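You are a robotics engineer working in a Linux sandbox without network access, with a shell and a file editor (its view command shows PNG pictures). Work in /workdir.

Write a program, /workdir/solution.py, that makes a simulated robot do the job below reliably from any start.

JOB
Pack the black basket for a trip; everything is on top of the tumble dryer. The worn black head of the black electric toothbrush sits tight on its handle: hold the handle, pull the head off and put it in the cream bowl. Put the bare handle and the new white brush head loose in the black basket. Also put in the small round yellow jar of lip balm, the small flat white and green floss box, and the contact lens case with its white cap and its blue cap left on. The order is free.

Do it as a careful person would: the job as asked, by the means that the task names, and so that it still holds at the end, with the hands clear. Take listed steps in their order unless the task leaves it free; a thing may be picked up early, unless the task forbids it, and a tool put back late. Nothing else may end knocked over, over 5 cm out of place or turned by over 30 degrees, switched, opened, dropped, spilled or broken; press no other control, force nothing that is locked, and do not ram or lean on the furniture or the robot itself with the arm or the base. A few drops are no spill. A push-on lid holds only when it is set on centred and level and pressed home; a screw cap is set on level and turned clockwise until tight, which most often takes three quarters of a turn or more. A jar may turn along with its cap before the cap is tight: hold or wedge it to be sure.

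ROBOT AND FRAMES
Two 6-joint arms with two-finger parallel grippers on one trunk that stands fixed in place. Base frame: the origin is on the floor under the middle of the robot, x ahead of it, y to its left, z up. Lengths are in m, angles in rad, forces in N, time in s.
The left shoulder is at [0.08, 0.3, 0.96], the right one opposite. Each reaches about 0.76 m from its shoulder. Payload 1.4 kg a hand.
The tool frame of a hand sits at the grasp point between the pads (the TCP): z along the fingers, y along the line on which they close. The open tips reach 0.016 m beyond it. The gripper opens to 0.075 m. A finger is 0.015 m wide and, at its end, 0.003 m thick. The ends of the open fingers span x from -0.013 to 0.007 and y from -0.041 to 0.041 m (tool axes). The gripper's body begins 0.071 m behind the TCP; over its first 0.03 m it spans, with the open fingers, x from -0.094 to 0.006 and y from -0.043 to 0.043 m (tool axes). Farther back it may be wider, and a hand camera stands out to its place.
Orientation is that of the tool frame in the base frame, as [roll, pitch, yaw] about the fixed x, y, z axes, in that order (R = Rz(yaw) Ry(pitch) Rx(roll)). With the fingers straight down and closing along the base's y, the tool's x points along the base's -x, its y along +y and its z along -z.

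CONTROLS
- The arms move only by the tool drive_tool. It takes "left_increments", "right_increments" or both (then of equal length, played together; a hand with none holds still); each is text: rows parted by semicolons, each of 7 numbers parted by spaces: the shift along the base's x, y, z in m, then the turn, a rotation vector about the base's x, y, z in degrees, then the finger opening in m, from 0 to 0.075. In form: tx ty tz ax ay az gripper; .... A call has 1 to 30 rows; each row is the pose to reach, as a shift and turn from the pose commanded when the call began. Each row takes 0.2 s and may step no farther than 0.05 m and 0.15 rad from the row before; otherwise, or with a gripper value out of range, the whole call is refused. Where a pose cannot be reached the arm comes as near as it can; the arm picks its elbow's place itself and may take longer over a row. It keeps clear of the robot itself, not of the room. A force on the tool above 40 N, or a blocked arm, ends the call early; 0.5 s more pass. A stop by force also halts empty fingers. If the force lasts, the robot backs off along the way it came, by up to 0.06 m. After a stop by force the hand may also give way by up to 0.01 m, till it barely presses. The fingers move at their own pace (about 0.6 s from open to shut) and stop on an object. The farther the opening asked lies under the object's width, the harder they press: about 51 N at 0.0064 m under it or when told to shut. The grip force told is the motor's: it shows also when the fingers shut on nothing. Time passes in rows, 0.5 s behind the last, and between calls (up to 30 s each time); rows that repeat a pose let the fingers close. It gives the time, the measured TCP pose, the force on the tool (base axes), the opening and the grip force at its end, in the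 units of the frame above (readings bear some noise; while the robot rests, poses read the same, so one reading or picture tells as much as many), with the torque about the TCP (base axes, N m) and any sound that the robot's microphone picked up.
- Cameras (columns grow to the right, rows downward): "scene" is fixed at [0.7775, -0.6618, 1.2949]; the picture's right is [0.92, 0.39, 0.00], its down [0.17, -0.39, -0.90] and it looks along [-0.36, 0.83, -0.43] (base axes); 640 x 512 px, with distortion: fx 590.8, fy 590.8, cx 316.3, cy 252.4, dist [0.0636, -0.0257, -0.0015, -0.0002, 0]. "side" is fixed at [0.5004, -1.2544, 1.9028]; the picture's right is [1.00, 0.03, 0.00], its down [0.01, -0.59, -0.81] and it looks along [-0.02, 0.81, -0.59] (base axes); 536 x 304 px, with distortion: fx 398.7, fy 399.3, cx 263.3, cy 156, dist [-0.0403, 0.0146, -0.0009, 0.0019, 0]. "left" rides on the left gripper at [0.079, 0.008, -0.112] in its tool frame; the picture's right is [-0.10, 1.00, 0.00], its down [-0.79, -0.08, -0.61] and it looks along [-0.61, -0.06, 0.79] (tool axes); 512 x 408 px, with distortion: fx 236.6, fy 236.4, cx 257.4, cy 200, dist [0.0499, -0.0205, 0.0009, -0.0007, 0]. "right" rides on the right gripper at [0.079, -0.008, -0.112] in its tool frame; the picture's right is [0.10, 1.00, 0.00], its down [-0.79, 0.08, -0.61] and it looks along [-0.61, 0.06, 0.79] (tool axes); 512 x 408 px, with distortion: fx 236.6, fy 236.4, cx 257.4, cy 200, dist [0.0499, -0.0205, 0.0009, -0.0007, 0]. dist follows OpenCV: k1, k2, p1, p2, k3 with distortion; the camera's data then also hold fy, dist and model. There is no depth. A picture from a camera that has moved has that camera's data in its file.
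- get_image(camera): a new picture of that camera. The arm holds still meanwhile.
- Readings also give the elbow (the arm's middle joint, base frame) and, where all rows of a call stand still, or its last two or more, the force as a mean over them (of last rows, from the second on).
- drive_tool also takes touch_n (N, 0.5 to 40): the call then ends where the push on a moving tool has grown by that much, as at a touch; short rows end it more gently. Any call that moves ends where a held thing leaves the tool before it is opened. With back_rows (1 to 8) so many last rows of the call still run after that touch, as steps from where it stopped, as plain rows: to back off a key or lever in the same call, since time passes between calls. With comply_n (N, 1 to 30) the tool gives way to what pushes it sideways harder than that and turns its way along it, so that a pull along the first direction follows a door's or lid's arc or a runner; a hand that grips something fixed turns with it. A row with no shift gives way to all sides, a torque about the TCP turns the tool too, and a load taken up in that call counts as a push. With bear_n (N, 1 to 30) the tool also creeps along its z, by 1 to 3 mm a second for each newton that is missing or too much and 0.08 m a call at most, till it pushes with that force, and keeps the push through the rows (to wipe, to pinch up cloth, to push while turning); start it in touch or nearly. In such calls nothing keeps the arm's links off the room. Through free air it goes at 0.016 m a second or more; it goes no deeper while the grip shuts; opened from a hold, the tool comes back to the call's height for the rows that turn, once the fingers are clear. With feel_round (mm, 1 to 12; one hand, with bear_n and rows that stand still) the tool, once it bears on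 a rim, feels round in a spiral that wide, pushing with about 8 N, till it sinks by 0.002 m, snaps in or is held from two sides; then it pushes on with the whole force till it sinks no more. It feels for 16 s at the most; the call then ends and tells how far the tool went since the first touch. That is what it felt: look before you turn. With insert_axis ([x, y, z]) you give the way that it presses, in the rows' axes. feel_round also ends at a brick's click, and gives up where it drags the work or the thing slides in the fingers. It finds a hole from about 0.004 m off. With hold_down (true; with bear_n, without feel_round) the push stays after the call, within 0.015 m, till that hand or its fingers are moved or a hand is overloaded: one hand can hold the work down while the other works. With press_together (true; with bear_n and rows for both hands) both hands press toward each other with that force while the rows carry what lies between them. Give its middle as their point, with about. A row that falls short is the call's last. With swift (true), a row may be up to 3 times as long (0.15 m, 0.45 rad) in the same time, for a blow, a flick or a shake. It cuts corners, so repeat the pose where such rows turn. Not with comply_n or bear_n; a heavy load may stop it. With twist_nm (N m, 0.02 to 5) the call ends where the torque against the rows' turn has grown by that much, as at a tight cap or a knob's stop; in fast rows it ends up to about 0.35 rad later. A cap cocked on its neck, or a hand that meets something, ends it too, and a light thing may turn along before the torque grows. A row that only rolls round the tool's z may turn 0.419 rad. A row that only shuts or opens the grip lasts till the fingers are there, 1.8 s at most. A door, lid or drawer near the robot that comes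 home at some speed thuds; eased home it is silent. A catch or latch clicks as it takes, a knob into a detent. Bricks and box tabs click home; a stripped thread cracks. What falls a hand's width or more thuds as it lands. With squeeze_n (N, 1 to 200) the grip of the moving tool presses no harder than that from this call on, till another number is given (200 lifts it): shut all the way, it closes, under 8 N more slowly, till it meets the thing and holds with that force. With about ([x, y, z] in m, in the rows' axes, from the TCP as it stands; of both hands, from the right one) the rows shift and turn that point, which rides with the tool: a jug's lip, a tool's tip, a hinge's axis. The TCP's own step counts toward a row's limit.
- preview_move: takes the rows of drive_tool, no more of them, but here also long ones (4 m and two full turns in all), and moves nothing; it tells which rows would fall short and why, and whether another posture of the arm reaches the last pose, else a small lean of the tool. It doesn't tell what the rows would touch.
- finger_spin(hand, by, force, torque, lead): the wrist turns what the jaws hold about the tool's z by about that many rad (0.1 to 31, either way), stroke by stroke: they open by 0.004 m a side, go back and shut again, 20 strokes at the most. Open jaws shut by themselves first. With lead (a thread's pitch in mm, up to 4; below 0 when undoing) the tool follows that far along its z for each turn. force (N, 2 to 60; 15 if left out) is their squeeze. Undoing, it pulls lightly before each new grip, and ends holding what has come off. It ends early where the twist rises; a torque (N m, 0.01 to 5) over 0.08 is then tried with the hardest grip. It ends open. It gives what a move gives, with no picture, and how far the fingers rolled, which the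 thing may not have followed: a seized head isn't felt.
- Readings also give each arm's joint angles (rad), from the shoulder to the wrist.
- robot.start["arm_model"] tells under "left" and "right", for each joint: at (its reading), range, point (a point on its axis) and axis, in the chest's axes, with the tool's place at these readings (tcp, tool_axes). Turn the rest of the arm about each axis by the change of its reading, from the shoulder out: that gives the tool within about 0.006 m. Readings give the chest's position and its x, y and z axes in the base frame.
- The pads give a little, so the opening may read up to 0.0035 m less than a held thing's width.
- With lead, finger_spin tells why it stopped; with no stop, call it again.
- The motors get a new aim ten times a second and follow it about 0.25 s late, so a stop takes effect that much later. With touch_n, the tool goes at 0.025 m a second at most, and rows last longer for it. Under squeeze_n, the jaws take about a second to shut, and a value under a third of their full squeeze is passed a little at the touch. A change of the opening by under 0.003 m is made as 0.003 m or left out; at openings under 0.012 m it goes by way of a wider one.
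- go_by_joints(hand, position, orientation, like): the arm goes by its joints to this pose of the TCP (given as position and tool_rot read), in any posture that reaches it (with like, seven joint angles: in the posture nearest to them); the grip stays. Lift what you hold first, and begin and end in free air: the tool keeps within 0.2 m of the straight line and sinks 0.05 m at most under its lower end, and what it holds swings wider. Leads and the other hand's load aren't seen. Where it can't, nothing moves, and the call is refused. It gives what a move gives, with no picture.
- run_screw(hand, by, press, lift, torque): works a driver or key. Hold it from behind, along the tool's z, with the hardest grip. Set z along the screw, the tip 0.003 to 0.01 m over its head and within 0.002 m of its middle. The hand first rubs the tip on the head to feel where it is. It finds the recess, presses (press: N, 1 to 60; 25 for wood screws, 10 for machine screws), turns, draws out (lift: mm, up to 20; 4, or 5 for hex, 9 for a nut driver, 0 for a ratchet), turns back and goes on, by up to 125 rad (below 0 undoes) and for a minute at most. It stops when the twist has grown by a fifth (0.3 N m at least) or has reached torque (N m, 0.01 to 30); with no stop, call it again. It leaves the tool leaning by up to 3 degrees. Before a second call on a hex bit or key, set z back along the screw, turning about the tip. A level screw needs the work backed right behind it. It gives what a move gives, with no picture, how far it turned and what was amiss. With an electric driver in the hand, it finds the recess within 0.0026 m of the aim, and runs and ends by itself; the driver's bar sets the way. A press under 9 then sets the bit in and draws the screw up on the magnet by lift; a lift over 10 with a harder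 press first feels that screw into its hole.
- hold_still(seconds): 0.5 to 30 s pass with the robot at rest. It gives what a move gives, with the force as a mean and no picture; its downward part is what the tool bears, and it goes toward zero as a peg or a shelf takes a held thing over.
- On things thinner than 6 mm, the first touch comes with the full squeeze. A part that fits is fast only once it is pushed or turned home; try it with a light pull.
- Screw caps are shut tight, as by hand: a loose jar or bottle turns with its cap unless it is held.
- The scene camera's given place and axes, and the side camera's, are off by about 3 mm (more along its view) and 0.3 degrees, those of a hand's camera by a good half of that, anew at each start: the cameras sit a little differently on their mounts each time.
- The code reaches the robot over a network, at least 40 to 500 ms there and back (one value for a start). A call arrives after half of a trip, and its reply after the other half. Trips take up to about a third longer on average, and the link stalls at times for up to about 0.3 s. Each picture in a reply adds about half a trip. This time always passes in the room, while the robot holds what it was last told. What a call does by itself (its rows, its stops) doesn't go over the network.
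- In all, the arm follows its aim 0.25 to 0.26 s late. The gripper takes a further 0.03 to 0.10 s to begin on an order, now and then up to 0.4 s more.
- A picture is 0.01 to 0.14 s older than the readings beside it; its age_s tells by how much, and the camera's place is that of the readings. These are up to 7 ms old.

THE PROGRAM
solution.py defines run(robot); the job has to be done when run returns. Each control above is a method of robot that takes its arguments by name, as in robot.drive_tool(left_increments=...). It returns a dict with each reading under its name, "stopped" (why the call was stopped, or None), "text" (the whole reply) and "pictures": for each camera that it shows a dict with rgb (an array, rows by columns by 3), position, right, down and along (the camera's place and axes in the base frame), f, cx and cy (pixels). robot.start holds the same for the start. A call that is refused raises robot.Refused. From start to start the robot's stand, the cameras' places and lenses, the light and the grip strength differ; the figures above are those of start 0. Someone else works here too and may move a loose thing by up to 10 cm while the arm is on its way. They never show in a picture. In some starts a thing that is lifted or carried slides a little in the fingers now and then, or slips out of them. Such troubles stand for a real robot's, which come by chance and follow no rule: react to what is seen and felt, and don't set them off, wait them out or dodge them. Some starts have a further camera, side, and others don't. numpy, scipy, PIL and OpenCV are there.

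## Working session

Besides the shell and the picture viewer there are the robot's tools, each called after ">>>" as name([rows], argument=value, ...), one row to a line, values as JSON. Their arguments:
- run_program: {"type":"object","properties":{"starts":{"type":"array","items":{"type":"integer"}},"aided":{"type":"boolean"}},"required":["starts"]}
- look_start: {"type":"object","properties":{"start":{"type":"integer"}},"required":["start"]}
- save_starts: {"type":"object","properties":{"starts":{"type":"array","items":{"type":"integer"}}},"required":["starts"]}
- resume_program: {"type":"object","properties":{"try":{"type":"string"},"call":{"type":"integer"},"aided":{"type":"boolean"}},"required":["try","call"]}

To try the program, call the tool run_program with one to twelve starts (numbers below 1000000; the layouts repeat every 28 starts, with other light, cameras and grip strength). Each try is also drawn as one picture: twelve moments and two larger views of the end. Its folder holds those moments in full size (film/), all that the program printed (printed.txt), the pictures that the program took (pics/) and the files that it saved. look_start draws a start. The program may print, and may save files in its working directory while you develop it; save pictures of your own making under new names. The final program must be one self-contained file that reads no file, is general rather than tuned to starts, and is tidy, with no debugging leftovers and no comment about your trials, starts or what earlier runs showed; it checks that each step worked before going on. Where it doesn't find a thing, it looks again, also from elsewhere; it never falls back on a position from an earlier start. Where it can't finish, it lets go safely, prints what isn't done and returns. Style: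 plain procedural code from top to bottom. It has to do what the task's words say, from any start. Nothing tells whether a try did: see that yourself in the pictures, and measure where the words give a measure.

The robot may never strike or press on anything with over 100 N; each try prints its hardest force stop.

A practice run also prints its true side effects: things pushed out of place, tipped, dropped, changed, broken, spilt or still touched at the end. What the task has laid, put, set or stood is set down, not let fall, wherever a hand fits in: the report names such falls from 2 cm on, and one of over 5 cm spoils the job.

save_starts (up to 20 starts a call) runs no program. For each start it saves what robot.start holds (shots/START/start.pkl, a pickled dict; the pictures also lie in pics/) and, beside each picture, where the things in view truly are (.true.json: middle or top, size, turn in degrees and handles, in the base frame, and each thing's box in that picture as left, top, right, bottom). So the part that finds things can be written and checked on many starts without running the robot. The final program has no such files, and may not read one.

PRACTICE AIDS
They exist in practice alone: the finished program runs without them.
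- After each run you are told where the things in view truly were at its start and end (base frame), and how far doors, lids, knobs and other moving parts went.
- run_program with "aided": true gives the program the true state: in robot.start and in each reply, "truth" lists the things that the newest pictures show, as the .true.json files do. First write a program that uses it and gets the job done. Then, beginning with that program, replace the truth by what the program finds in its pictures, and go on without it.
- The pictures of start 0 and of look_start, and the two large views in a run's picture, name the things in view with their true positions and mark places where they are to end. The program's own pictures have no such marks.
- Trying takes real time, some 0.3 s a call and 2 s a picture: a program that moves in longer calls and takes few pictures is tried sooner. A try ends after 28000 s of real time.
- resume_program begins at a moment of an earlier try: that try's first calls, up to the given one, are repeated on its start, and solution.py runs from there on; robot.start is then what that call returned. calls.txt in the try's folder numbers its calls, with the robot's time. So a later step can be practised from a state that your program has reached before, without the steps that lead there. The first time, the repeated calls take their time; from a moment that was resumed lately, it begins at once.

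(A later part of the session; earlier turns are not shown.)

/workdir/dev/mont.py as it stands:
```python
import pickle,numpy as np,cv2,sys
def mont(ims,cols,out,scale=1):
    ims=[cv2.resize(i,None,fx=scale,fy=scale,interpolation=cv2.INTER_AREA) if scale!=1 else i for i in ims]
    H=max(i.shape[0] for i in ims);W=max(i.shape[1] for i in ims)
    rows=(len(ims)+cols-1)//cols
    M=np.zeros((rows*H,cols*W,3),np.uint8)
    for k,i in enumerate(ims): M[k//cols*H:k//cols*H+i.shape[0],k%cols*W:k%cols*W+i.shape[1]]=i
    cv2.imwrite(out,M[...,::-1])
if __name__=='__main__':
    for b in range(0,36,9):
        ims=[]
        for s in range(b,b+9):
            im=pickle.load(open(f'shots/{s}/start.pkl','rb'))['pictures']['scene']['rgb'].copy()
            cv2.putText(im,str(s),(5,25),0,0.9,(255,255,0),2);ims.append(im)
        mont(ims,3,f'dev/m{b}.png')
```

```bash
cd /workdir; cat src/5_task.py
```

```text
# ---------------------------------------------------------------- looking about

# x, y, z, yaw and pitch of the left hand; the right hand takes their mirror images.
VIEWPOINTS = [(0.33, 0.27, 1.04, -15, 33), (0.42, 0.22, 1.01, -45, 28), (0.44, 0.24, 1.0, 0, 35),
              (0.35, 0.12, 1.04, -10, 18), (0.36, 0.30, 1.0, 5, 10), (0.5, 0.16, 1.0, -20, 38),
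              (0.3, 0.1, 1.02, -30, 5)]
PARKING = (0.33, 0.36, 1.02, 0, 15)


def mirrored(hand, x, y, z, yaw, pitch):
    side = 1 if hand == "left" else -1
    return shift(x, side * y, z) @ pointing(side * yaw * DEG, pitch * DEG)


def view_onto(hand, pose):
    """A pose from which the hand's camera looks steeply at this place."""
    way = bearing(hand, pose)
    return shift(*pose[:2, 3], top() + 0.145) @ turn("z", way) @ shift(-0.085) @ pointing(0.0, 12 * DEG)


def park(hand):
    """Takes an empty hand out of the other one's way."""
    goal = mirrored(hand, *PARKING)
    if not holds(hand) and np.linalg.norm(difference(tool_pose(hand), goal)[:3]) > 0.04:
        travel(hand, goal)


def look(hand, sought=()):
    """Takes a picture and brings the places of the things in it up to date."""
    view = make_view(hand, state["robot"].get_image(camera=hand)["pictures"][hand])
    if sight_basket(view):
        view["seen"].append("basket")
    for name in state["resting"]:
        known = state["places"].get(name)
        share = 0 if known is None else in_sight(view, name, known)
        pose = spot(view, name, known) if share > 0.3 else None
        missing = set(state["resting"]) - set(state["places"]) - set(state["packed"])
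        due = (known is None or share > 0.9) and missing.isdisjoint(THINGS[name].get("lookalikes", ()))
        if pose is None and (due or name in sought):
            pose = spot(view, name)
        if pose is not None:
            state["places"][name] = pose
            view["seen"].append(name)
    log("look", hand, errors(view))  #D
    return view


def search(name, hands, viewpoints=VIEWPOINTS):
    """Looks for a thing, first where it was last; tells whether it showed on the top."""
    last = state["places"].get(name, state["lost"].get(name))
    hands = sorted(hands, key=lambda hand: 0 if last is None else np.abs(bearing(hand, last)))
    tour = [(hand, mirrored(hand, *viewpoint)) for hand in hands for viewpoint in viewpoints]
    if last is not None:
        tour.insert(0, (hands[0], view_onto(hands[0], last)))
    for hand, viewpoint in tour:
        park(other_hand(hand))
        if not holds(hand):
            state["gaps"][hand] = FULL_OPEN
        travel(hand, viewpoint)
        view = look(hand, [name])
        if name in view["seen"]:
            return True
        if name in state["lost"] and shows_inside(view, name):
            state["resting"].remove(name)
            state["packed"][name] = shift(*GOALS[name][1:], FLOOR)
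            return False
    return False


def empty_hands():
    return [hand for hand in HANDS if not holds(hand)]


def holder_of(name):
    return next((hand for hand in HANDS if holds(hand) and state["held"][hand][0] == name), None)


def find(name):
    return name in state["places"] or search(name, empty_hands())


def look_round():
    for hand in HANDS:
        for viewpoint in VIEWPOINTS[:3]:
            travel(hand, mirrored(hand, *viewpoint))
            look(hand)
        park(hand)


def survey():
    """Finds the things on the top, and with the basket the errors of both arms; tells whether the basket showed."""
    play({hand: between(state["commanded"][hand], shift(0, 0, 0.1) @ state["commanded"][hand], ROW_STEP)
          for hand in HANDS})
    look_round()
    if not find("basket"):
        return False
    for name in state["resting"]:
        if name != "mug":
            find(name)
    points = np.concatenate([moved(pose, thing_points(name))[:, :2] for name, pose in state["places"].items()])
    state["known top"] = points.min(0), points.max(0)
    return True


def has_moved(name, earlier):
    """Whether a thing's place is now clearly another one; a round thing keeps its earlier heading."""
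    if not THINGS[name]["period"]:
        state["places"][name] = on_top(*state["places"][name][:2, 3], heading(earlier))
    return np.abs(difference(earlier, state["places"][name]) / np.repeat([0.013, 0.17], 3)).max() > 1


# ---------------------------------------------------------------- taking and setting down

def grip(hand, name, path, width):
    """Brings the open fingers along a path, down to the top, and shuts them; tells whether they have the thing."""
    clear = approach(hand, path[:-1])
    slack = max(pressing(hand), 0) if clear else 0
    if clear:
        approach(hand, [shift(0, 0, -0.004) @ path[-1]])
    height = lowest(tool_pose(hand), finger_tips(finger_gap(hand)))
    log("down", clear, height, "miss", difference(tool_pose(hand), path[-1])[:3], state["reading"][hand + "_contact_force"], "press", pressing(hand))  #D
    nudge(hand, np.r_[0, 0, max(pressing(hand) - slack, 0) + 0.001, 0, 0, 0])
    if height < 0.55 * THINGS[name]["size"][3]:
        peek(hand)  #D
        set_gap(hand, 0, squeeze_n=200 if name in ("toothbrush", "handle") else 20)
        state["widths"][hand] = finger_gap(hand)
        log("gap", finger_gap(hand), state["reading"][hand + "_finger_force"])  #D
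        if THINGS[name].get("narrowest", width) - 0.007 < finger_gap(hand) < width + 0.007:
            return True
    back_off(hand, open_for(width))
    return False


def back_off(hand, gap):
    """Opens the fingers and draws them back; empty ones stay shut, as they would sweep aside what lies by them."""
    if finger_gap(hand) > 0.003:
        set_gap(hand, gap)
    nudge(hand, np.r_[-0.05 * tool_pose(hand)[:3, 2] + [0, 0, 0.01], 0, 0, 0], 0.012)


def close_on(hand, name, grasp, width, confirmed):
    """Goes over a resting thing, looks at it again and grips it; tells whether the fingers have it.

    Unless its place is confirmed in another way, a thing that does not show is left to be searched for.
    """
    place = state["places"][name]
    log("grasp", name, hand, place @ grasp)  #D
    state["gaps"][hand] = open_for(width)
    if not travel(hand, hover_over(place @ grasp)):
        return False
    if name not in look(hand, [name])["seen"] and not confirmed:
        state["lost"][name] = state["places"].pop(name)
        return False
    if has_moved(name, place):
        return False
    return grip(hand, name, [state["places"][name] @ grasp @ shift(0, 0, back) for back in (-0.03, -0.012, 0)], width)


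def in_hand(hand, name, place):
    """The pose, in the tool's frame, of a thing that lay at this place when the fingers shut on it."""
    tool = shift(0, 0, -lowest(tool_pose(hand), finger_tips(finger_gap(hand)))) @ tool_pose(hand)
    pose = inv(tool) @ place
    along = inv(pose)[0, 3] if THINGS[name]["size"][0] > 0.03 else 0
    pose[1, 3] -= moved(pose, np.array([[along, 0, middle_of(name)[2]]]))[0, 1]
    return pose


def note_load(hand, name):
    state["resting"].remove(name)
    state["held"][hand] = (name, in_hand(hand, name, state["places"].pop(name)))


def draw_clear(hand, name):
    """Slides a gripped thing sideways to where it has more room, and lets go of it."""
    place = state["places"][name]
    asides = span(-0.07, 0.07, 0.01)
    options = place @ shift(0, asides)
    merits = room_to_roll(name, options, obstacles(name)) - 0.05 * np.abs(asides)
    state["places"][name] = options[merits.argmax()]
    start, change = tool_pose(hand), state["places"][name][:3, 3] - place[:3, 3]
    approach(hand, [shift(*step) @ start for step in (0.3 * change + [0, 0, 0.004], change + [0, 0, 0.004], change)])
    back_off(hand, finger_gap(hand) + 0.026)


def pick(name):
    """Takes a thing from the top with the hand that suits it best; gives that hand, or None.

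    A long thing that has rolled against something is first drawn clear by one end.
    """
    missed_at = None
    for _ in range(6):
        if not find(name):
            break
        confirmed = missed_at is not None and not has_moved(name, missed_at)
        plan = best_grasp(name, [(hand, option) for hand in empty_hands() for option in grips_for(hand, name)])
        ends = THINGS[name].get("ends", []) if plan[0] < CRAMPED else []
        by_end = best_grasp(name, [(hand, option) for hand in empty_hands() for option in ends])
        cramped = by_end[0] > plan[0] + 0.03
        merit, grasp, width, hand = by_end if cramped else plan
        log("pick", name, plan[0], by_end[0])  #D
        if merit < HOPELESS:
            break
        park(other_hand(hand))
        gripped = close_on(hand, name, grasp, width, confirmed)
        missed_at = None if name in state["places"] else state["lost"][name]
        if gripped and cramped:
            draw_clear(hand, name)
        elif gripped:
            note_load(hand, name)
            return hand
    return None


def set_down(hand, place):
    """Lays the hand's load on the top at this place, still between the fingers; tells whether it got there."""
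    name, pose = state["held"][hand]
    goal = place @ inv(pose)
    if not travel(hand, shift(0, 0, 0.025) @ goal):
        return False
    approach(hand, [shift(0, 0, 0.01) @ goal, goal, shift(0, 0, -0.003) @ goal])
    log("set down", name, inv(state["places"]["basket"]) @ place, difference(tool_pose(hand), goal)[:3], pressing(hand))  #D
    if not holds(hand):
        back_off(hand, 0)
        return False
    nudge(hand, difference(state["commanded"][hand], read_pose(hand)))
    peek(hand)  #D
    place = tool_pose(hand) @ state["held"].pop(hand)[1]
    state["places"][name] = on_top(*place[:2, 3], heading(place))
    state["resting"].append(name)
    return True


def shift_grip(hand, name, grasp, width):
    """Takes a new grip on a thing just set down; the fingers stay at its sides, so that it cannot roll away."""
    set_gap(hand, finger_gap(hand) + 0.016)
    start, goal = tool_pose(hand), state["places"][name] @ grasp
    path = [shift(0, 0, 0.005) @ displaced(start, share * difference(start, goal)) for share in (0.3, 1)]
    return grip(hand, name, path + [goal], width)


def put_away(hand):
    """Sets the hand's load down in its vessel, once two looks agree on where that is."""
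    if not holds(hand):
        return
    name = state["held"][hand][0]
    vessel = GOALS[name][0]
    confirmed = False
    park(other_hand(hand))
    for _ in range(7):
        if not holds(hand):
            return
        way = plan_placing(hand, vessel)
        place = state["places"][vessel]
        if not travel(hand, place @ way[0]):
            continue
        if vessel not in look(hand, [vessel])["seen"] and not confirmed:
            log("NOVESSEL")  #D
            confirmed = search(vessel, [hand]) and not has_moved(vessel, place)
            continue
        if has_moved(vessel, place):
            continue
        path = state["places"][vessel] @ way
        approach(hand, [*path, path[-1]])
        log("placed", pressing(hand) < BLOCKED, inv(state["places"][vessel]) @ tool_pose(hand), "miss", difference(tool_pose(hand), path[-1])[:3], state["reading"][hand + "_contact_force"], pressing(hand))  #D
        peek(hand)  #D
        if holds(hand) and lowest(tool_pose(hand), load_points(hand)) < 0.046:
            nudge(hand, np.r_[0, 0, max(pressing(hand) - 0.004, 0), 0, 0, 0])
            pose = inv(state["places"][vessel]) @ tool_pose(hand) @ state["held"].pop(hand)[1]
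            set_gap(hand, release_gap(hand))
            state["packed"][name] = settled(name, pose)
        approach(hand, [pose for pose in path[::-1] if pose[2, 3] > tool_pose(hand)[2, 3] + 0.005])
        peek(hand)  #D


def let_go(hand):
    """Lays a load that cannot be put away on a free part of the top, and draws the hand away."""
    if not holds(hand):
        return
    if not set_down(hand, plan_rest(hand)) and holds(hand):
        height = lowest(tool_pose(hand), load_points(hand))
        approach(hand, between(tool_pose(hand), shift(0, 0, -height) @ tool_pose(hand), 0.015))
        note_loss(hand)
    back_off(hand, FULL_OPEN)


def pack(name):
    """Brings a thing into its vessel, also after it has slipped or been moved."""
    for _ in range(5):
        hand = None if name in state["packed"] else holder_of(name) or pick(name)
        if hand is None:
            return
        put_away(hand)
        let_go(hand)


# ---------------------------------------------------------------- the toothbrush

def between_fingers(pose):
    """The toothbrush's pose in the tool's frame, once the fingers have centred it and lined it up."""
    middle = middle_of("toothbrush")
    x, _, z = moved(pose, middle[None])[0]
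    lean = np.arctan2(-pose[2, 0], pose[0, 0])
    return shift(x, 0, z) @ turn("y", lean) @ turn("x", np.pi * (pose[0, 0] > 0)) @ shift(*-middle)


def hand_over(giver):
    """Passes the toothbrush to the other hand, so that it is never laid on the power button on its underside."""
    taker, pose = other_hand(giver), state["held"][giver][1]
    place, grasp = plan_handover(giver)
    state["gaps"][taker] = 0.06
    if not travel(giver, place @ inv(pose)) or not travel(taker, hover_over(tool_pose(giver) @ pose @ grasp)):
        return
    approach(taker, [tool_pose(giver) @ pose @ grasp @ shift(0, 0, back) for back in (-0.025, -0.008, 0)])
    peek(taker)  #D
    set_gap(taker, 0, squeeze_n=200)
    state["widths"][taker] = finger_gap(taker)
    log("handover gap", finger_gap(taker))  #D
    empty = taker
    if holds(giver) and abs(finger_gap(taker) - state["widths"][giver]) < 0.005:
        state["held"] = {taker: ("toothbrush", between_fingers(inv(tool_pose(taker)) @ tool_pose(giver) @ pose))}
        empty = giver
    back_off(empty, 0.055)
    park(empty)


def pull(shares):
    """Draws the two hands apart along the toothbrush that both grip; tells whether its head came off."""
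    place = state["places"]["toothbrush"]
    parts = {"left": ("worn head", place @ shift(HEAD_ON_HANDLE, 0, HANDLE_AXIS - HEAD_AXIS)),
             "right": ("handle", place)}
    poses = {hand: in_hand(hand, *parts[hand]) for hand in HANDS}
    before, at_rest = dict(state["commanded"]), {hand: tool_pose(hand) for hand in HANDS}
    play({hand: between(before[hand], shift(0, 0, 0.015) @ before[hand], 0.008) for hand in HANDS})
    start = strained = {hand: tool_pose(hand) for hand in HANDS}
    off = False
    for _ in range(14):
        if not off:
            strained = {hand: tool_pose(hand) for hand in HANDS}
        play({hand: between(pose, shift(*0.02 * shares[hand] * place[:3, 0]) @ pose, 0.005)
              for hand, pose in state["commanded"].items()})
        left, right = (difference(start[hand], tool_pose(hand))[:3] @ place[:3, 0] for hand in HANDS)
        both = all(map(gripping, HANDS))
        off = off or "pop" in state["reading"]["text"] or (both and right - left > 0.06)
        log("pull", *[(inv(place)[:3, :3] @ difference(start[hand], tool_pose(hand)).reshape(2, 3).T).T.ravel().round(3) for hand in HANDS], *[finger_gap(hand) for hand in HANDS], "pop" in state["reading"]["text"])  #D
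        if not both or (off and right - left > 0.04):
            break
    for hand in HANDS:
        if not gripping(hand):
            back_off(hand, 0)
    if not off:
        play({hand: between(pose, before[hand] if gripping(hand) else pose, 0.01)
              for hand, pose in state["commanded"].items()})
        for hand in filter(gripping, HANDS):
            state["places"]["toothbrush"] = shift(*difference(at_rest[hand], tool_pose(hand))[:2]) @ place
        return False
    del state["places"]["toothbrush"]
    state["resting"].remove("toothbrush")
    for hand in HANDS:
        give = difference(start[hand], strained[hand])[3:] @ start[hand][:3, 1]
        state["held"][hand] = (parts[hand][0], turn("y", -give) @ poses[hand])
    return True


def join_and_pull(grasps, shares):
    """One hand has the resting toothbrush; the other joins it for the pull, anew if one of them slips off."""
    for _ in range(6):
        free = [hand for hand in HANDS if not gripping(hand)]
        if len(free) == 2:
            break
        if all(close_on(hand, "toothbrush", grasps[hand], PULL_GRIPS[hand][3], True) for hand in free) and pull(shares):
            return True
    for hand in filter(gripping, HANDS):
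        back_off(hand, open_for(PULL_GRIPS[hand][3]))
    return False


def take_apart():
    """Holds the toothbrush's handle and pulls its head off; tells whether the head came off."""
    turned = False
    for _ in range(4):
        giver = pick("toothbrush")
        if giver is None:
            return False
        for _ in range(2):
            if not turned and holds(giver):
                hand_over(giver)
                turned = holds(other_hand(giver))
        carrier = holder_of("toothbrush")
        if carrier is None:
            continue
        place, grasps, shares = plan_pull(carrier)
        if not set_down(carrier, place):
            let_go(carrier)
            continue
        if shift_grip(carrier, "toothbrush", grasps[carrier], PULL_GRIPS[carrier][3]) and join_and_pull(grasps, shares):
            return True
    return False


def level_handle():
    """The pull turns and shifts the handle in the fingers; a new grip on the top levels it, a look tells the rest."""
    if holds("right") and set_down("right", plan_rest("right")):
        option = THINGS["handle"]["grips"][0]
        if shift_grip("right", "handle", plan_grasp("right", "handle", option)[1], option[3]):
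            note_load("right", "handle")
            sight_handle(look("right"))
            peek("right")  #D


# ---------------------------------------------------------------- the job

def check_packed():
    """Looks over the top again and packs what still shows there, also from close by."""
    names = [name for name in GOALS if name in state["packed"] or name in state["resting"]]
    state["resting"] += [name for name in names if name not in state["resting"]]
    look_round()
    state["resting"] = [name for name in state["resting"] if name in state["places"]]
    for name in names:
        if name in state["places"] and search(name, empty_hands(), []):
            log("STILL OUT", name, state["places"][name])  #D
            state["packed"].pop(name, None)
            pack(name)


def do_job():
    if not survey():
        return
    for name in ("floss", "lip balm", "lens case", "new head"):
        pack(name)
    if find("bowl") and take_apart():
        put_away("left")
        let_go("left")
        park("left")
        level_handle()
        pack("handle")
        pack("worn head")
    check_packed()


def clear_hands():
    for hand in HANDS:
        let_go(hand)
        park(hand)


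def run(robot):
    begin(robot)
    for stage in (do_job, clear_hands):
        try:
            stage()
        except robot.Refused as refusal:
            print("A call was refused:", refusal)
    for name, (vessel, _, _) in GOALS.items():
        if name not in state["packed"]:
            print(f"Not done: the {name} is not known to be in the {vessel}.")
    log("packed", list(state["packed"]))  #D
```

View /workdir/runs/053_start129/film.png

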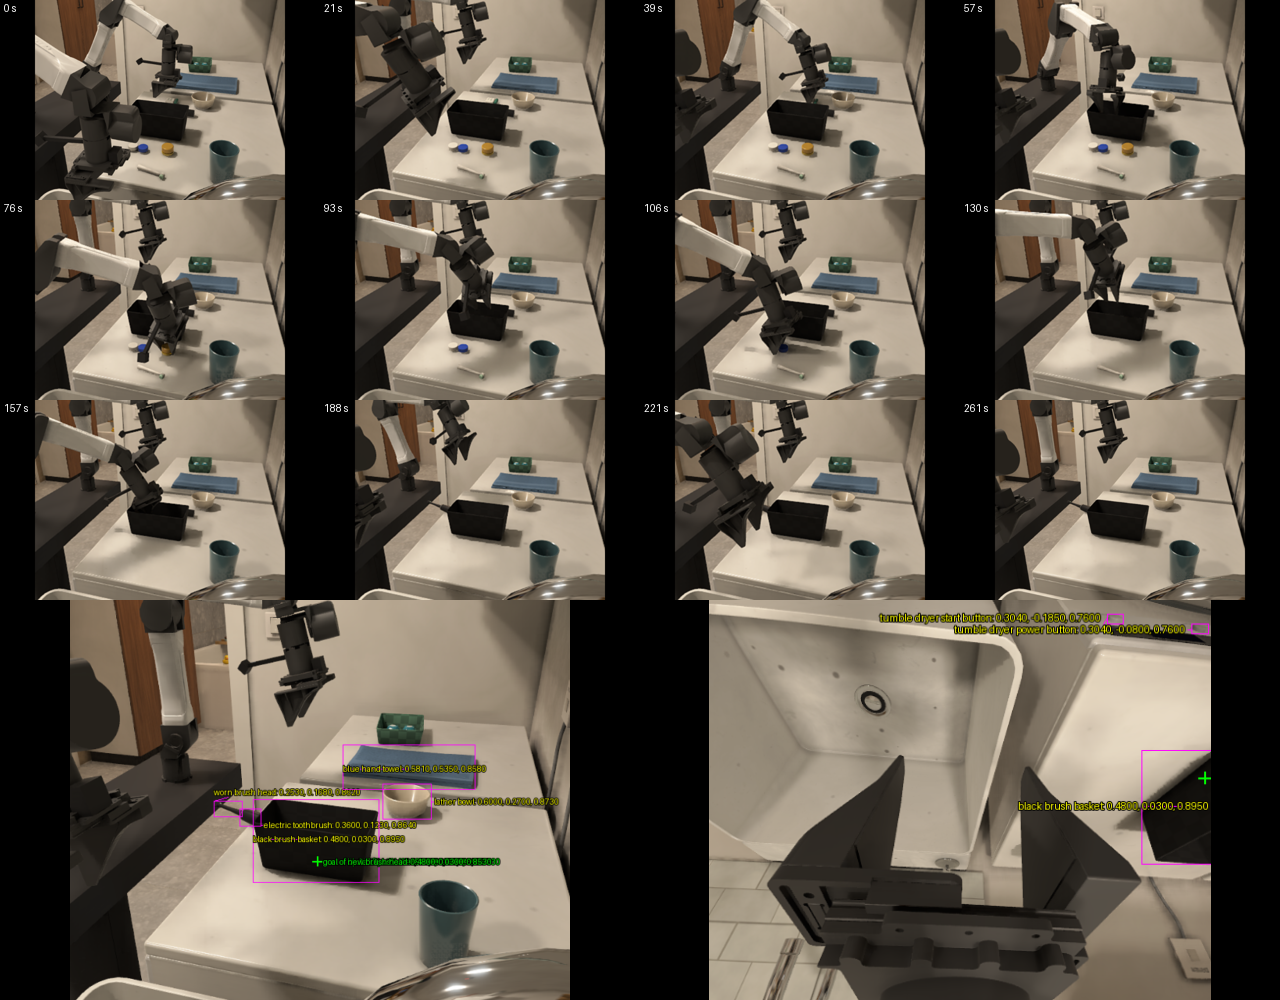

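```bash
cd /workdir; cut -c1-170 runs/053_start129/calls.txt | sed -n 110,160p; cat dev/fin2.py
```

```text
110 182.1 s drive_tool
111 184.2 s drive_tool
112 184.3 s get_image
113 187.7 s drive_tool
114 187.8 s get_image
115 190.7 s drive_tool
116 190.8 s get_image
117 194.2 s drive_tool
118 194.3 s get_image
119 197.5 s drive_tool
120 197.7 s get_image
121 201.3 s drive_tool
122 201.4 s get_image
123 205.2 s drive_tool
124 205.3 s get_image
125 208.7 s drive_tool
126 208.9 s get_image
127 213.0 s drive_tool
128 215.0 s drive_tool
129 215.2 s get_image
130 217.9 s drive_tool
131 218.1 s get_image
132 221.4 s drive_tool
133 221.5 s get_image
134 224.8 s drive_tool
135 224.9 s get_image
136 228.6 s drive_tool
137 228.7 s get_image
138 232.3 s drive_tool
139 232.4 s get_image
140 236.1 s drive_tool
141 236.2 s get_image
142 239.0 s drive_tool
143 239.1 s get_image
144 242.1 s drive_tool
145 242.2 s get_image
146 245.6 s drive_tool
147 245.8 s get_image
148 249.0 s drive_tool
149 251.7 s drive_tool
150 251.8 s get_image
151 254.6 s drive_tool
152 254.7 s get_image
153 258.0 s drive_tool
154 258.1 s get_image
155 261.4 s drive_tool
import sys,glob,cv2,numpy as np
from mont import mont
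ims=[]
run=sys.argv[1]
fs=sorted(glob.glob(f'/workdir/runs/{run}/pics/*.png'))
for i in sys.argv[2:]:
    f=fs[int(i)]
    im=cv2.imread(f)[...,::-1];im=(255*(im/255.)**0.5).astype(np.uint8).copy()
    cv2.putText(im,run+' '+f.split('/')[-1][:-4],(4,16),0,.5,(255,255,0),1);ims.append(im)
mont(ims,3,'/workdir/dev/v.png')
```

```bash
cd /workdir/dev; ls ../runs/053_start129/pics/*.png | cat -n | sed 's#.*/##' | tr '\n' ' '; python fin2.py 053_start129 4 18 19 20 21 22 23 24 25
```

```text
000_left.png 000_right.png 000_scene.png 000_side.png 003_left.png 006_left.png 008_left.png 012_right.png 015_right.png 017_right.png 021_left.png 031_left.png 049_right.png 059_right.png 076_right.png 085_right.png 101_right.png 110_right.png 127_left.png 137_left.png 140_left.png 142_left.png 144_left.png 146_left.png 149_left.png 151_left.png 154_left.png 157_right.png 159_right.png 162_right.png 164_right.png 166_right.png 168_right.png 171_right.png 173_left.png 175_left.png 177_left.png 181_right.png 183_right.png 185_right.png 
```

View /workdir/dev/v.png

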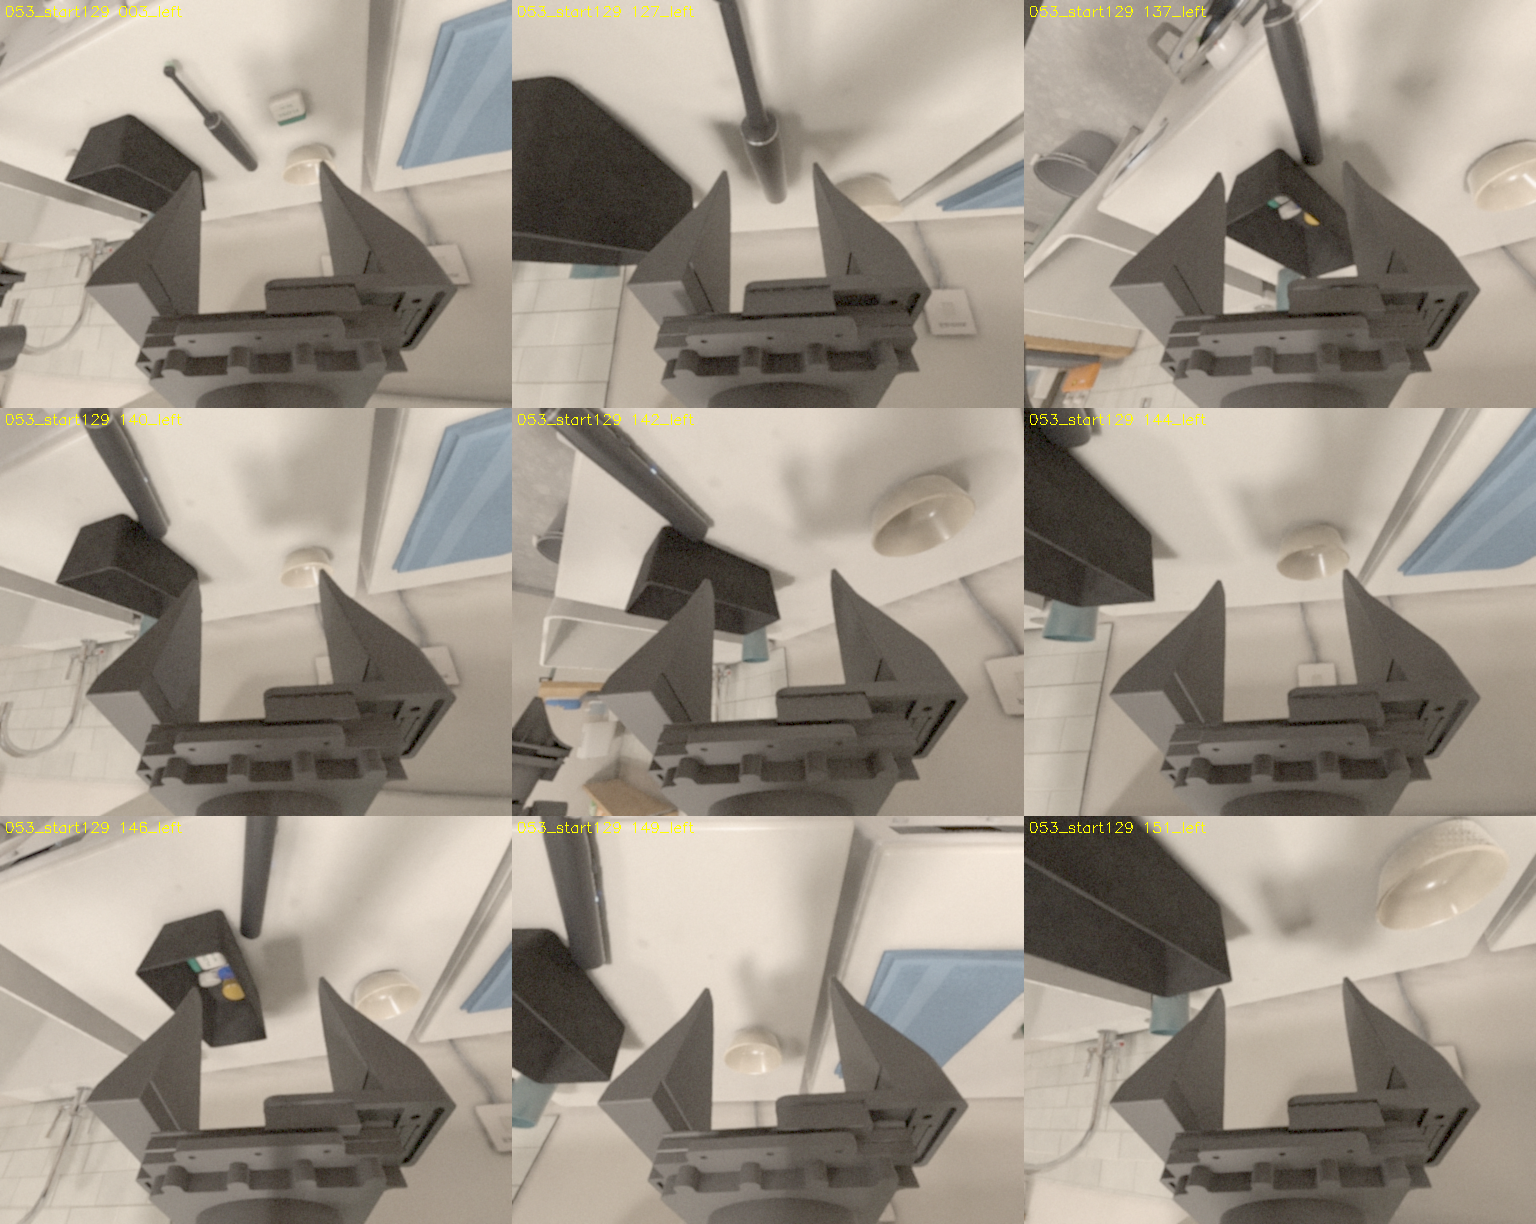

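```bash
cd /workdir; cat src/2_vision.py
```

```text
# ---------------------------------------------------------------- seeing

FINGER_TIP = np.array([(0.009, 0, 0.013), (0.009, 0.002, 0.013), (-0.001, 0, 0.013),
                       (0.009, 0.008, -0.019), (-0.03, 0, -0.019), (0.009, 0, -0.019)])
FINGER_ROOT = np.array([(0.009, 0.008, -0.019), (-0.03, 0, -0.019), (0.009, 0, -0.019),
                        (0.009, 0.024, -0.053), (0.008, 0.024, -0.072), (0.008, 0, -0.072),
                        (-0.06, 0, -0.045), (-0.06, 0.024, -0.075)])
PALM = np.array(combinations([-0.094, 0.009], [-0.05, 0.05], [-0.064, -0.13])).T
WRIST = np.array(combinations([-0.13, -0.01], [-0.04, 0.04], [-0.1, -0.28])).T
STALK = np.array(combinations([-0.02, 0.097], [-0.02, 0.02], [-0.095, -0.13])).T


def hand_bodies(gap):
    fingers = [(body + [0, gap / 2, 0]) * [1, side, 1] for body in (FINGER_TIP, FINGER_ROOT) for side in (-1, 1)]
    return fingers + [PALM]


def pixels(view, points):
    """Where points, given in the camera's frame, lie in the picture."""
    lens = view["lens"]
    k1, k2, p1, p2, k3 = lens["dist"]
    depth = np.maximum(points[..., 2], 1e-3)
    x, y = np.clip(points[..., 0] / depth, -6, 6), np.clip(points[..., 1] / depth, -6, 6)
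    r2 = np.minimum(x * x + y * y, 2.2)
    radial = 1 + r2 * (k1 + r2 * (k2 + r2 * k3))
    return np.stack([lens["f"] * (x * radial + 2 * p1 * x * y + p2 * (r2 + 2 * x * x)) + lens["cx"],
                     lens["fy"] * (y * radial + p1 * (r2 + 2 * y * y) + 2 * p2 * x * y) + lens["cy"]], -1)


def ahead(points):
    """The corners of a convex body, cut off just before the camera."""
    front, back = points[points[:, 2] >= 0.02], points[points[:, 2] < 0.02]
    share = (front[:, None, 2:] - 0.02) / (front[:, None, 2:] - back[None, :, 2:])
    return np.concatenate([front, (front[:, None] + share * (back[None] - front[:, None])).reshape(-1, 3)])


def footprint(view, bodies, pose, margin):
    """The pixels that convex bodies at this pose cover."""
    mask = np.zeros(view["shape"], np.uint8)
    for body in bodies:
        points = ahead(moved(inv(view["camera"]) @ pose, body))
        if len(points) > 2:
            corners = np.round(pixels(view, points)).astype(np.int32)
            cv2.fillConvexPoly(mask, cv2.convexHull(corners), 1)
    return cv2.dilate(mask, cv2.getStructuringElement(cv2.MORPH_ELLIPSE, (2 * margin + 1,) * 2)) > 0


def sample(image, spots):
    """Values of a picture between its pixels; NaN outside it."""
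    flat = spots.reshape(-1, 2).astype(np.float32)
    padded = np.pad(flat, ((0, 1024 - len(flat) % 1024), (0, 0))).reshape(-1, 1024, 2)
    values = cv2.remap(image, padded, None, cv2.INTER_LINEAR, borderValue=np.nan)
    return values.ravel()[:len(flat)].reshape(spots.shape[:-1])


def make_view(camera, picture):
    """Turns a picture into colour maps that do not depend on the light, with the hands masked out."""
    read = shift(*picture["position"])
    read[:3, :3] = Rotation.from_matrix(np.transpose([picture[key] for key in ("right", "down", "along")])).as_matrix()
    rgb = cv2.GaussianBlur(np.asarray(picture["rgb"], np.float32), (0, 0), 0.7)
    view = dict(name=camera, seen=[], lens=picture, shape=rgb.shape[:2], read=read, camera=read)
    if camera in HANDS:
        view["camera"] = correction(camera, read_angles(camera), joint_errors(camera)) @ read
    hidden = np.zeros(view["shape"], bool)
    for hand in HANDS:
        bodies = hand_bodies(finger_gap(hand)) + ([] if hand == camera else [WRIST, STALK])
        hidden |= footprint(view, bodies, tool_pose(hand), 4 if hand == camera else 7)
    grey = rgb.mean(2)
    white = np.percentile(grey[~hidden], 80)
    surface = rgb[~hidden & (grey > 0.55 * white) & (rgb.max(2) < 248)]
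    tint = np.median(surface / surface.mean(1, keepdims=True), 0) if len(surface) > 200 else np.ones(3)
    red, green, blue = np.moveaxis(rgb / tint.astype(np.float32), 2, 0)
    level = 0.5 * cv2.GaussianBlur(grey, (0, 0), 4) + 0.2 * white
    light = grey / white
    view["colours"] = dict(
        black=-np.log(np.minimum(light, 0.7) + 0.05) / 0.5,
        white=np.log(np.maximum(light, 0.15)) / 0.05,
        yellow=(red - blue) / level / 0.25,
        blue=(blue - red) / level / 0.25,
        green=(green - red) / level / 0.12,
        teal=((green + blue) / 2 - red) / level / 0.07,
        cream=cv2.GaussianBlur(red - blue, (0, 0), 0.8) / level / 0.045)
    view["colours"]["dark"] = view["colours"]["black"]
    smooth = cv2.GaussianBlur(rgb / tint.astype(np.float32), (0, 0), 0.8)
    red, green, blue = np.moveaxis(smooth / (smooth.mean(2, keepdims=True) + 0.05 * white), 2, 0)
    view["marks"] = dict(
        jet=light < 0.26,
        black=light < 0.45,
        yellow=(red - blue > 0.4) & (green - blue > 0.2),
        blue=(blue - green > 0.22) & (blue - green > 1.8 * (green - red)),
        green=(green - red > 0.25) & (green > blue - 0.03),
        teal=(green - red > 0.1) & (blue - red > 0.1) & (np.abs(blue - green) < 0.15),
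        mint=(green - red > 0.07) & (green - blue > 0.03) & (light > 0.25),
        print=(green - red > 0.035) & (light > 0.25),
        pale=light > 0.3,
        light=light > 0.45,
        cream=(view["colours"]["cream"] > 1.5) & (view["colours"]["cream"] < 8))
    view["detail"] = view["colours"]["white"] - cv2.GaussianBlur(view["colours"]["white"], (0, 0), 3)
    view["hidden"] = hidden
    return view


def colour_maps(view, name, hidden):
    return {colour: np.where(hidden, np.nan, view["colours"][colour]).astype(np.float32)
            for colour, _ in THINGS[name]["parts"]}


def outline(view, name, relative, spacing):
    """Points along a thing's outline (in its own frame), with outward normals in the picture and colours."""
    hulls = []
    for colour, body in THINGS[name]["parts"]:
        points = ahead(moved(relative, body))
        if len(points) > 2:
            flat = points[:, :2] / points[:, 2:] * view["lens"]["f"]
            order = cv2.convexHull(flat.astype(np.float32), returnPoints=False)[:, 0]
            edges = np.roll(flat[order], -1, 0) - flat[order]
            lengths = np.linalg.norm(edges, axis=1) + 1e-9
            hulls.append((colour, points[order], flat[order], lengths, edges[:, ::-1] * [1, -1] / lengths[:, None]))
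    spots, normals, colours = [np.zeros((0, 3))], [np.zeros((0, 2))], []
    for index, (colour, points, flat, lengths, outward) in enumerate(hulls):
        ends = np.r_[0, np.cumsum(lengths)]
        along = np.arange(spacing / 2, ends[-1], spacing)
        edge = np.searchsorted(ends, along) - 1
        share = ((along - ends[edge]) / lengths[edge])[:, None]
        first, second = points[edge], np.roll(points, -1, 0)[edge]
        share = share / second[:, 2:] / (share / second[:, 2:] + (1 - share) / first[:, 2:])
        spot = first + share * (second - first)
        seen = spot[:, :2] / spot[:, 2:] * view["lens"]["f"]
        keep = np.abs(seen).max(1) < 0.8 * view["shape"][1]
        for other, (_, _, corners, _, sides) in enumerate(hulls):
            if other != index and not (other == 0 and THINGS[name].get("covered")):
                keep &= (seen @ sides.T - (corners * sides).sum(1)).max(1) > 1
        spots.append(spot[keep])
        normals.append(outward[edge][keep])
        colours += [colour] * keep.sum()
    return moved(inv(relative), np.concatenate(spots)), np.concatenate(normals), np.array(colours, str)


def match_edges(view, maps, name, relative, reach):
    """For each outline point, the strongest edge of its colour within reach pixels (NaN if none)."""
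    points, normals, colours = outline(view, name, relative, 3)
    spots = pixels(view, moved(relative, points))
    steps = span(-reach - 1.5, reach + 1.5, 0.5)
    profiles = np.full((len(points), len(steps)), np.nan)
    for colour, image in maps.items():
        mine = colours == colour
        profiles[mine] = sample(image, spots[mine, None] + normals[mine, None] * steps[:, None])
    drops = profiles[:, :-4] - profiles[:, 4:]
    if name == "bowl":
        # Its shadow has nearly the same tint, but only the bowl has sharp edges.
        detail = sample(view["detail"], spots[:, None] + normals[:, None] * steps[:, None])
        drops = 0.6 * (np.clip(drops, -1, 1.5) + np.minimum(np.abs(detail[:, :-4] - detail[:, 4:]), 2)) - 0.1
    visible = np.isfinite(drops[:, drops.shape[1] // 2])
    drops = np.nan_to_num(drops, nan=-1)
    beside = np.array([drops[:, :-2], drops[:, 2:]])
    peaks = (drops[:, 1:-1] >= beside.max(0)) & (beside.min(0) > 0)
    nearness = 1 - 0.4 * np.abs(steps[3:-3]) / reach
    best = (drops[:, 1:-1] * peaks * nearness).argmax(1)
    before, peak, after = (drops[np.arange(len(best)), best + k] for k in range(3))
    offset = steps[3:-3][best] + 0.25 * (before - after) / np.minimum(before - 2 * peak + after, -1e-6)
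    offset[~visible | (peak < 0.35) | ~peaks[np.arange(len(best)), best]] = np.nan
    return points, normals, colours, spots + normals * offset[:, None], visible


def fit_outline(view, maps, name, relative_of, prior, spread, start, reaches):
    """Fits the values that relative_of turns into the thing's pose in the camera's frame.

    Gives the values, their spread and, for each colour, the share of the visible outline that lies on
    edges and the share of the outline that is visible. One more value takes up the swelling by blur.
    """
    prior, values = np.r_[prior, 0.3], np.r_[start, 0.3]
    certainty = np.diag(np.r_[np.zeros(len(start)), 1 / 0.5 ** 2])
    certainty[:-1, :-1] = inv(spread)
    for reach in reaches:
        points, normals, colours, edges, visible = match_edges(view, maps, name, relative_of(values[:-1]), reach)
        found = np.isfinite(edges[:, 0])

        def misses(guess):
            spots = pixels(view, moved(relative_of(guess[:-1]), points[found]))
            return ((spots - edges[found]) * normals[found]).sum(1) - guess[-1]

        miss = misses(values)
        slopes = np.transpose([(misses(values + 1e-5 * unit) - miss) / 1e-5 for unit in np.eye(len(values))])
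        for _ in range(4):
            weights = np.where(colours[found] == "white", 0.1, 0.3) / (1 + (miss / max(0.8, reach / 3)) ** 2)
            normal = slopes.T @ (weights[:, None] * slopes) + certainty
            step = np.linalg.solve(normal, slopes.T @ (weights * miss) + certainty @ (values - prior))
            values, miss = values - step, miss - slopes @ step
    good = np.zeros(len(found), bool)
    good[found] = np.abs(miss) < np.where(np.isin(colours[found], ["white", "cream"]), 2.5, 1.6)
    parts = [colours == colour for colour in maps]
    quality = np.array([good[part].sum() / max(6, visible[part].sum()) for part in parts])
    shown = np.array([visible[part].sum() / max(1, part.sum()) for part in parts])
    return values[:-1], inv(normal)[:-1, :-1], quality, shown


def signs_of(view, name, relative, hidden, unseen):
    """For each of a thing's signs, how far the share of its patch that shows it lies over the least share."""
    shares = []
    for mark, points, least in THINGS[name].get("signs", []):
        image = np.where(hidden, np.nan, view["marks"][mark]).astype(np.float32)
        values = sample(image, pixels(view, moved(relative, points)))
        values = values[np.isfinite(values)]
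        shares.append(values.mean() - least if len(values) > len(points) / 2 else unseen)
    return np.array(shares + [0])


def sight_range(name):
    return 0.55 if THINGS[name]["size"][3] > 0.04 else 0.4


def guesses(view, maps, name, hidden, near):
    """The most likely x, y and yaw of a thing that rests on the top, best first."""
    thing = THINGS[name]
    step = 0.008 if thing["size"][3] > 0.04 else 0.003
    anchor = np.array(thing["anchor"], float)
    xs, ys = span(*WORK_X, step), span(*WORK_Y, step)
    grid = np.transpose(combinations(xs, ys, [top() + anchor[2]]))
    taken = hidden.copy()
    for other, pose in state["places"].items():
        if other in thing.get("lookalikes", ()):
            taken |= footprint(view, [thing_points(other)], pose, 10)
        elif other in view["seen"] and other != name:
            taken |= footprint(view, [thing_points(other)], pose, 5)
    mark = (view["marks"][thing["mark"]] & ~taken).astype(np.float32)
    seeds = sample(mark, pixels(view, moved(inv(view["camera"]), grid))) > 0.5
    halo = np.ones((2 * thing.get("halo", 0) + 1,) * 2, np.uint8)
    seeds = cv2.dilate(seeds.reshape(len(xs), -1).astype(np.uint8), halo).ravel() > 0
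    if near is not None:
        seeds &= np.linalg.norm(grid - moved(near, anchor[None]), axis=1) < 0.03
    grid = grid[seeds & (np.linalg.norm(grid - view["camera"][:3, 3], axis=1) < sight_range(name))]
    cells = np.unique(np.floor(grid[:, :2] / 0.06), axis=0, return_inverse=True)[1].ravel()
    yaws = np.arange(0, max(thing["period"], 1), 20) * DEG
    if near is not None and thing["period"] and thing["size"][0] > 0.05:
        yaws = heading(near) + np.array([-20, 0, 20]) * DEG
    fine = np.array([-8, -4, 0, 4, 8] if thing["period"] else [0]) * DEG
    weights = {colour: 0.4 if colour == "white" else 1 for colour in maps}
    results = []
    for cell in np.unique(cells):
        spots = grid[cells == cell]
        for yaw in yaws:
            relative = inv(view["camera"]) @ shift(*spots.mean(0)) @ turn("z", yaw) @ shift(*-anchor)
            extent = view["lens"]["f"] * thing["size"][0] / max(relative[2, 3], 0.05)
            points, normals, colours = outline(view, name, relative, max(extent / 9, 2))
            if len(points) < 12:
                continue
            outward = np.c_[normals, np.zeros(len(normals))] @ relative[:3, :3] * step
            x, spin = combinations(np.arange(len(spots)), yaw + fine)
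            poses = shift(*spots[x].T) @ turn("z", spin) @ shift(*-anchor)
            relatives = (inv(view["camera"]) @ poses).astype(np.float32)
            scores = 0
            for colour, image in maps.items():
                mine = colours == colour
                inner, outer = (sample(image, pixels(view, moved(relatives, probes.astype(np.float32))))
                                for probes in (points[mine] - outward[mine], points[mine] + outward[mine]))
                contrast = np.nan_to_num(np.clip(inner - outer, -1, 1), nan=0.2).sum(1) / max(mine.sum(), 1)
                scores = scores + contrast * weights[colour]
            best = scores.argmax()
            results.append((scores[best] / sum(weights.values()), *poses[best, :2, 3], spin[best]))
    chosen = []
    for score, *place in sorted(results, reverse=True):
        distinct = all(np.abs(np.subtract(place, other) / [0.01, 0.01, 0.3]).max() > 1 for other in chosen)
        if score > 0.25 and distinct and len(chosen) < 6:
            chosen.append(np.array(place))
    return chosen


def out_of_sight(view, name):
    """Pixels that tell nothing about a thing on the top: the hands, their loads and the vessels."""
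    hidden = view["hidden"].copy()
    for hand, (load, pose) in state["held"].items():
        hidden |= footprint(view, [body for _, body in THINGS[load]["parts"]], tool_pose(hand) @ pose, 8)
    if name != "basket" and "basket" in state["places"]:
        hidden |= footprint(view, [THINGS["basket"]["parts"][0][1]], state["places"]["basket"], 3)
    if name in ("worn head", "new head") and "worn head" in state["packed"]:
        hidden |= footprint(view, [upright([(0, 0.035), (0.04, 0.07), (0.07, 0.07)])], state["places"]["bowl"], 3)
    return hidden


def in_sight(view, name, pose):
    """The share of a thing at this pose that the picture would show."""
    points = moved(inv(view["camera"]) @ pose, thing_points(name))
    if points[:, 2].min() < 0.03 or np.linalg.norm(points.mean(0)) > sight_range(name):
        return 0.0
    return np.mean(sample((~out_of_sight(view, name)).astype(np.float32), pixels(view, points)) > 0.5)


def best_fit(view, name, hidden, near):
    """The score and the pose of the best sound fit of a thing that rests on the top (0 and None if there is none)."""
    maps = colour_maps(view, name, hidden)
    to_camera = inv(view["camera"])
    spread = np.diag([0.006, 0.006, 0.15 if THINGS[name]["period"] else 1e-3]) ** 2
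    starts = guesses(view, maps, name, hidden, near)
    if near is not None:
        starts.insert(0, np.r_[near[:2, 3], heading(near)])
    least = THINGS[name].get("least", 0.65)
    reaches = (20, 14, 10, 7, 5, 4, 3, 3) if name == "bowl" else (7, 5, 4, 3, 3)
    best, best_score = None, 0
    for start in starts:
        place, _, quality, visible = fit_outline(view, maps, name, lambda values: to_camera @ on_top(*values),
                                                 start, spread, start, reaches)
        signs = signs_of(view, name, to_camera @ on_top(*place), hidden, -1 if near is None else 0)
        score = (quality * (0.7 + 0.3 * visible)).mean() + 0.5 * np.minimum(signs, 0.4).sum()
        state.setdefault("trace", []).append((name, place, quality, visible, signs, score))  #D
        shown = visible.min() > 0.55 if near is None else visible[0] > 0.25 and visible.min() > 0.1
        sound = shown and (quality >= least).all() and signs.min() >= 0
        if sound and score > best_score + 0.02:
            best, best_score = on_top(*place), score
    return best_score, best


def spot(view, name, near=None):
    """The pose of a thing that rests on the top, or None if this picture does not show it there."""
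    hidden = out_of_sight(view, name)
    models = [name] + (THINGS[name].get("fallen", []) if name in state["lost"] else [])
    return max((best_fit(view, model, hidden, near) for model in models), key=lambda fit: fit[0])[1]


def sight_handle(view):
    """Corrects how far along itself the handle sits in the fingers, by the size of its butt in the picture."""
    hand = view["name"]
    pose = state["held"][hand][1]
    maps = colour_maps(view, "handle end on", view["hidden"])
    to_camera = inv(view["camera"]) @ tool_pose(hand)
    spread = np.diag([0.015, 0.001, 0.002, 0.002, 0.001, 0.12, 0.03]) ** 2
    best_score = 0.62
    for slide in span(-0.03, 0.03, 0.01):
        values, _, [quality], [visible] = fit_outline(
            view, maps, "handle end on", lambda values: to_camera @ twist(values[1:]) @ pose @ shift(values[0]),
            np.zeros(7), spread, np.r_[slide, np.zeros(6)], (24, 16, 12, 8, 5, 3, 3))
        score = quality - 2 * abs(values[0])
        log("slide", slide, values[0], quality, visible)  #D
        if visible > 0.5 and abs(values[0]) < 0.035 and score > best_score:
            state["held"][hand], best_score = ("handle", pose @ shift(values[0])), score


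def shows_inside(view, name):
    """Whether a thing's colour shows in the opening of its vessel, where that colour tells it apart."""
    if name not in COLOURED + ("worn head",) or GOALS[name][0] not in view["seen"]:
        return False
    vessel = GOALS[name][0]
    length, width, corner, height, _ = THINGS[vessel]["size"]
    rim = slab(length - 0.006, width - 0.006, max(corner - 0.006, 0), height)
    opening = footprint(view, [rim], state["places"][vessel], 0) & ~view["hidden"]
    return (view["marks"]["jet" if name == "worn head" else THINGS[name]["mark"]] & opening).sum() >= 12


def sight_basket(view):
    """Updates the basket's place and the joint errors from the basket's outline; tells if it showed."""
    hand = view["name"]
    hidden = out_of_sight(view, "basket")
    maps = colour_maps(view, "basket", hidden)
    angles, tool = read_angles(hand), read_pose(hand)
    lens_on_tool = inv(tool) @ view["read"]

    def relative_of(values):
        camera = correction(hand, angles, values[arm_slice(hand)]) @ tool @ twist(values[16:]) @ lens_on_tool
        return inv(camera) @ shift(*values[13:15], values[12]) @ turn("z", values[15])

    def attempt(place, loose, reaches):
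        prior = np.r_[state["estimate"][:13], place, np.zeros(6)]
        spread = np.diag(np.r_[np.zeros(16), [0.0013] * 3, [0.004] * 3] ** 2)
        spread[:16, :16] = state["spread"] + np.diag(np.r_[[0.0015] * 12, 0, 0.0007, 0.0007, 0.004] ** 2)
        if loose:
            prior[15] -= np.pi * np.round((prior[15] - state["estimate"][15]) / np.pi)
            spread[13:16, :] = spread[:, 13:16] = 0
            spread[13:16, 13:16] = np.diag([0.05, 0.05, 0.5]) ** 2
        values, after, [quality], [visible] = fit_outline(view, maps, "basket", relative_of,
                                                          prior, spread, prior, reaches)
        surprise = (values - prior) @ np.linalg.solve(spread, values - prior)
        state.setdefault("trace", []).append(("basket", values[13:16], quality, visible, surprise, loose))  #D
        sound = quality >= (0.87 if loose else 0.65) and visible >= (0.4 if loose else 0.25) and surprise <= 35
        matched = quality * visible * len(outline(view, "basket", relative_of(values), 3)[0])
        return [(matched, values[:16], after[:16, :16])] if sound else []

    unsure = np.sqrt(np.trace(state["spread"][arm_slice(hand), arm_slice(hand)])) > 4.5 * DEG
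    wide = (24, 16, 12, 8, 5, 3, 3)
    fits = []
    if "basket" in state["places"]:
        for first in [0] if unsure else [3, 1]:
            fits = fits or attempt(state["estimate"][13:], False, wide[first:])
    fits = fits or [fit for place in guesses(view, maps, "basket", hidden, None) for fit in attempt(place, True, wide)]
    if fits:
        _, state["estimate"], state["spread"] = max(fits, key=lambda fit: fit[0])
        state["places"]["basket"] = on_top(*state["estimate"][13:])
        view["camera"] = correction(hand, angles, joint_errors(hand)) @ view["read"]
    return bool(fits)
```

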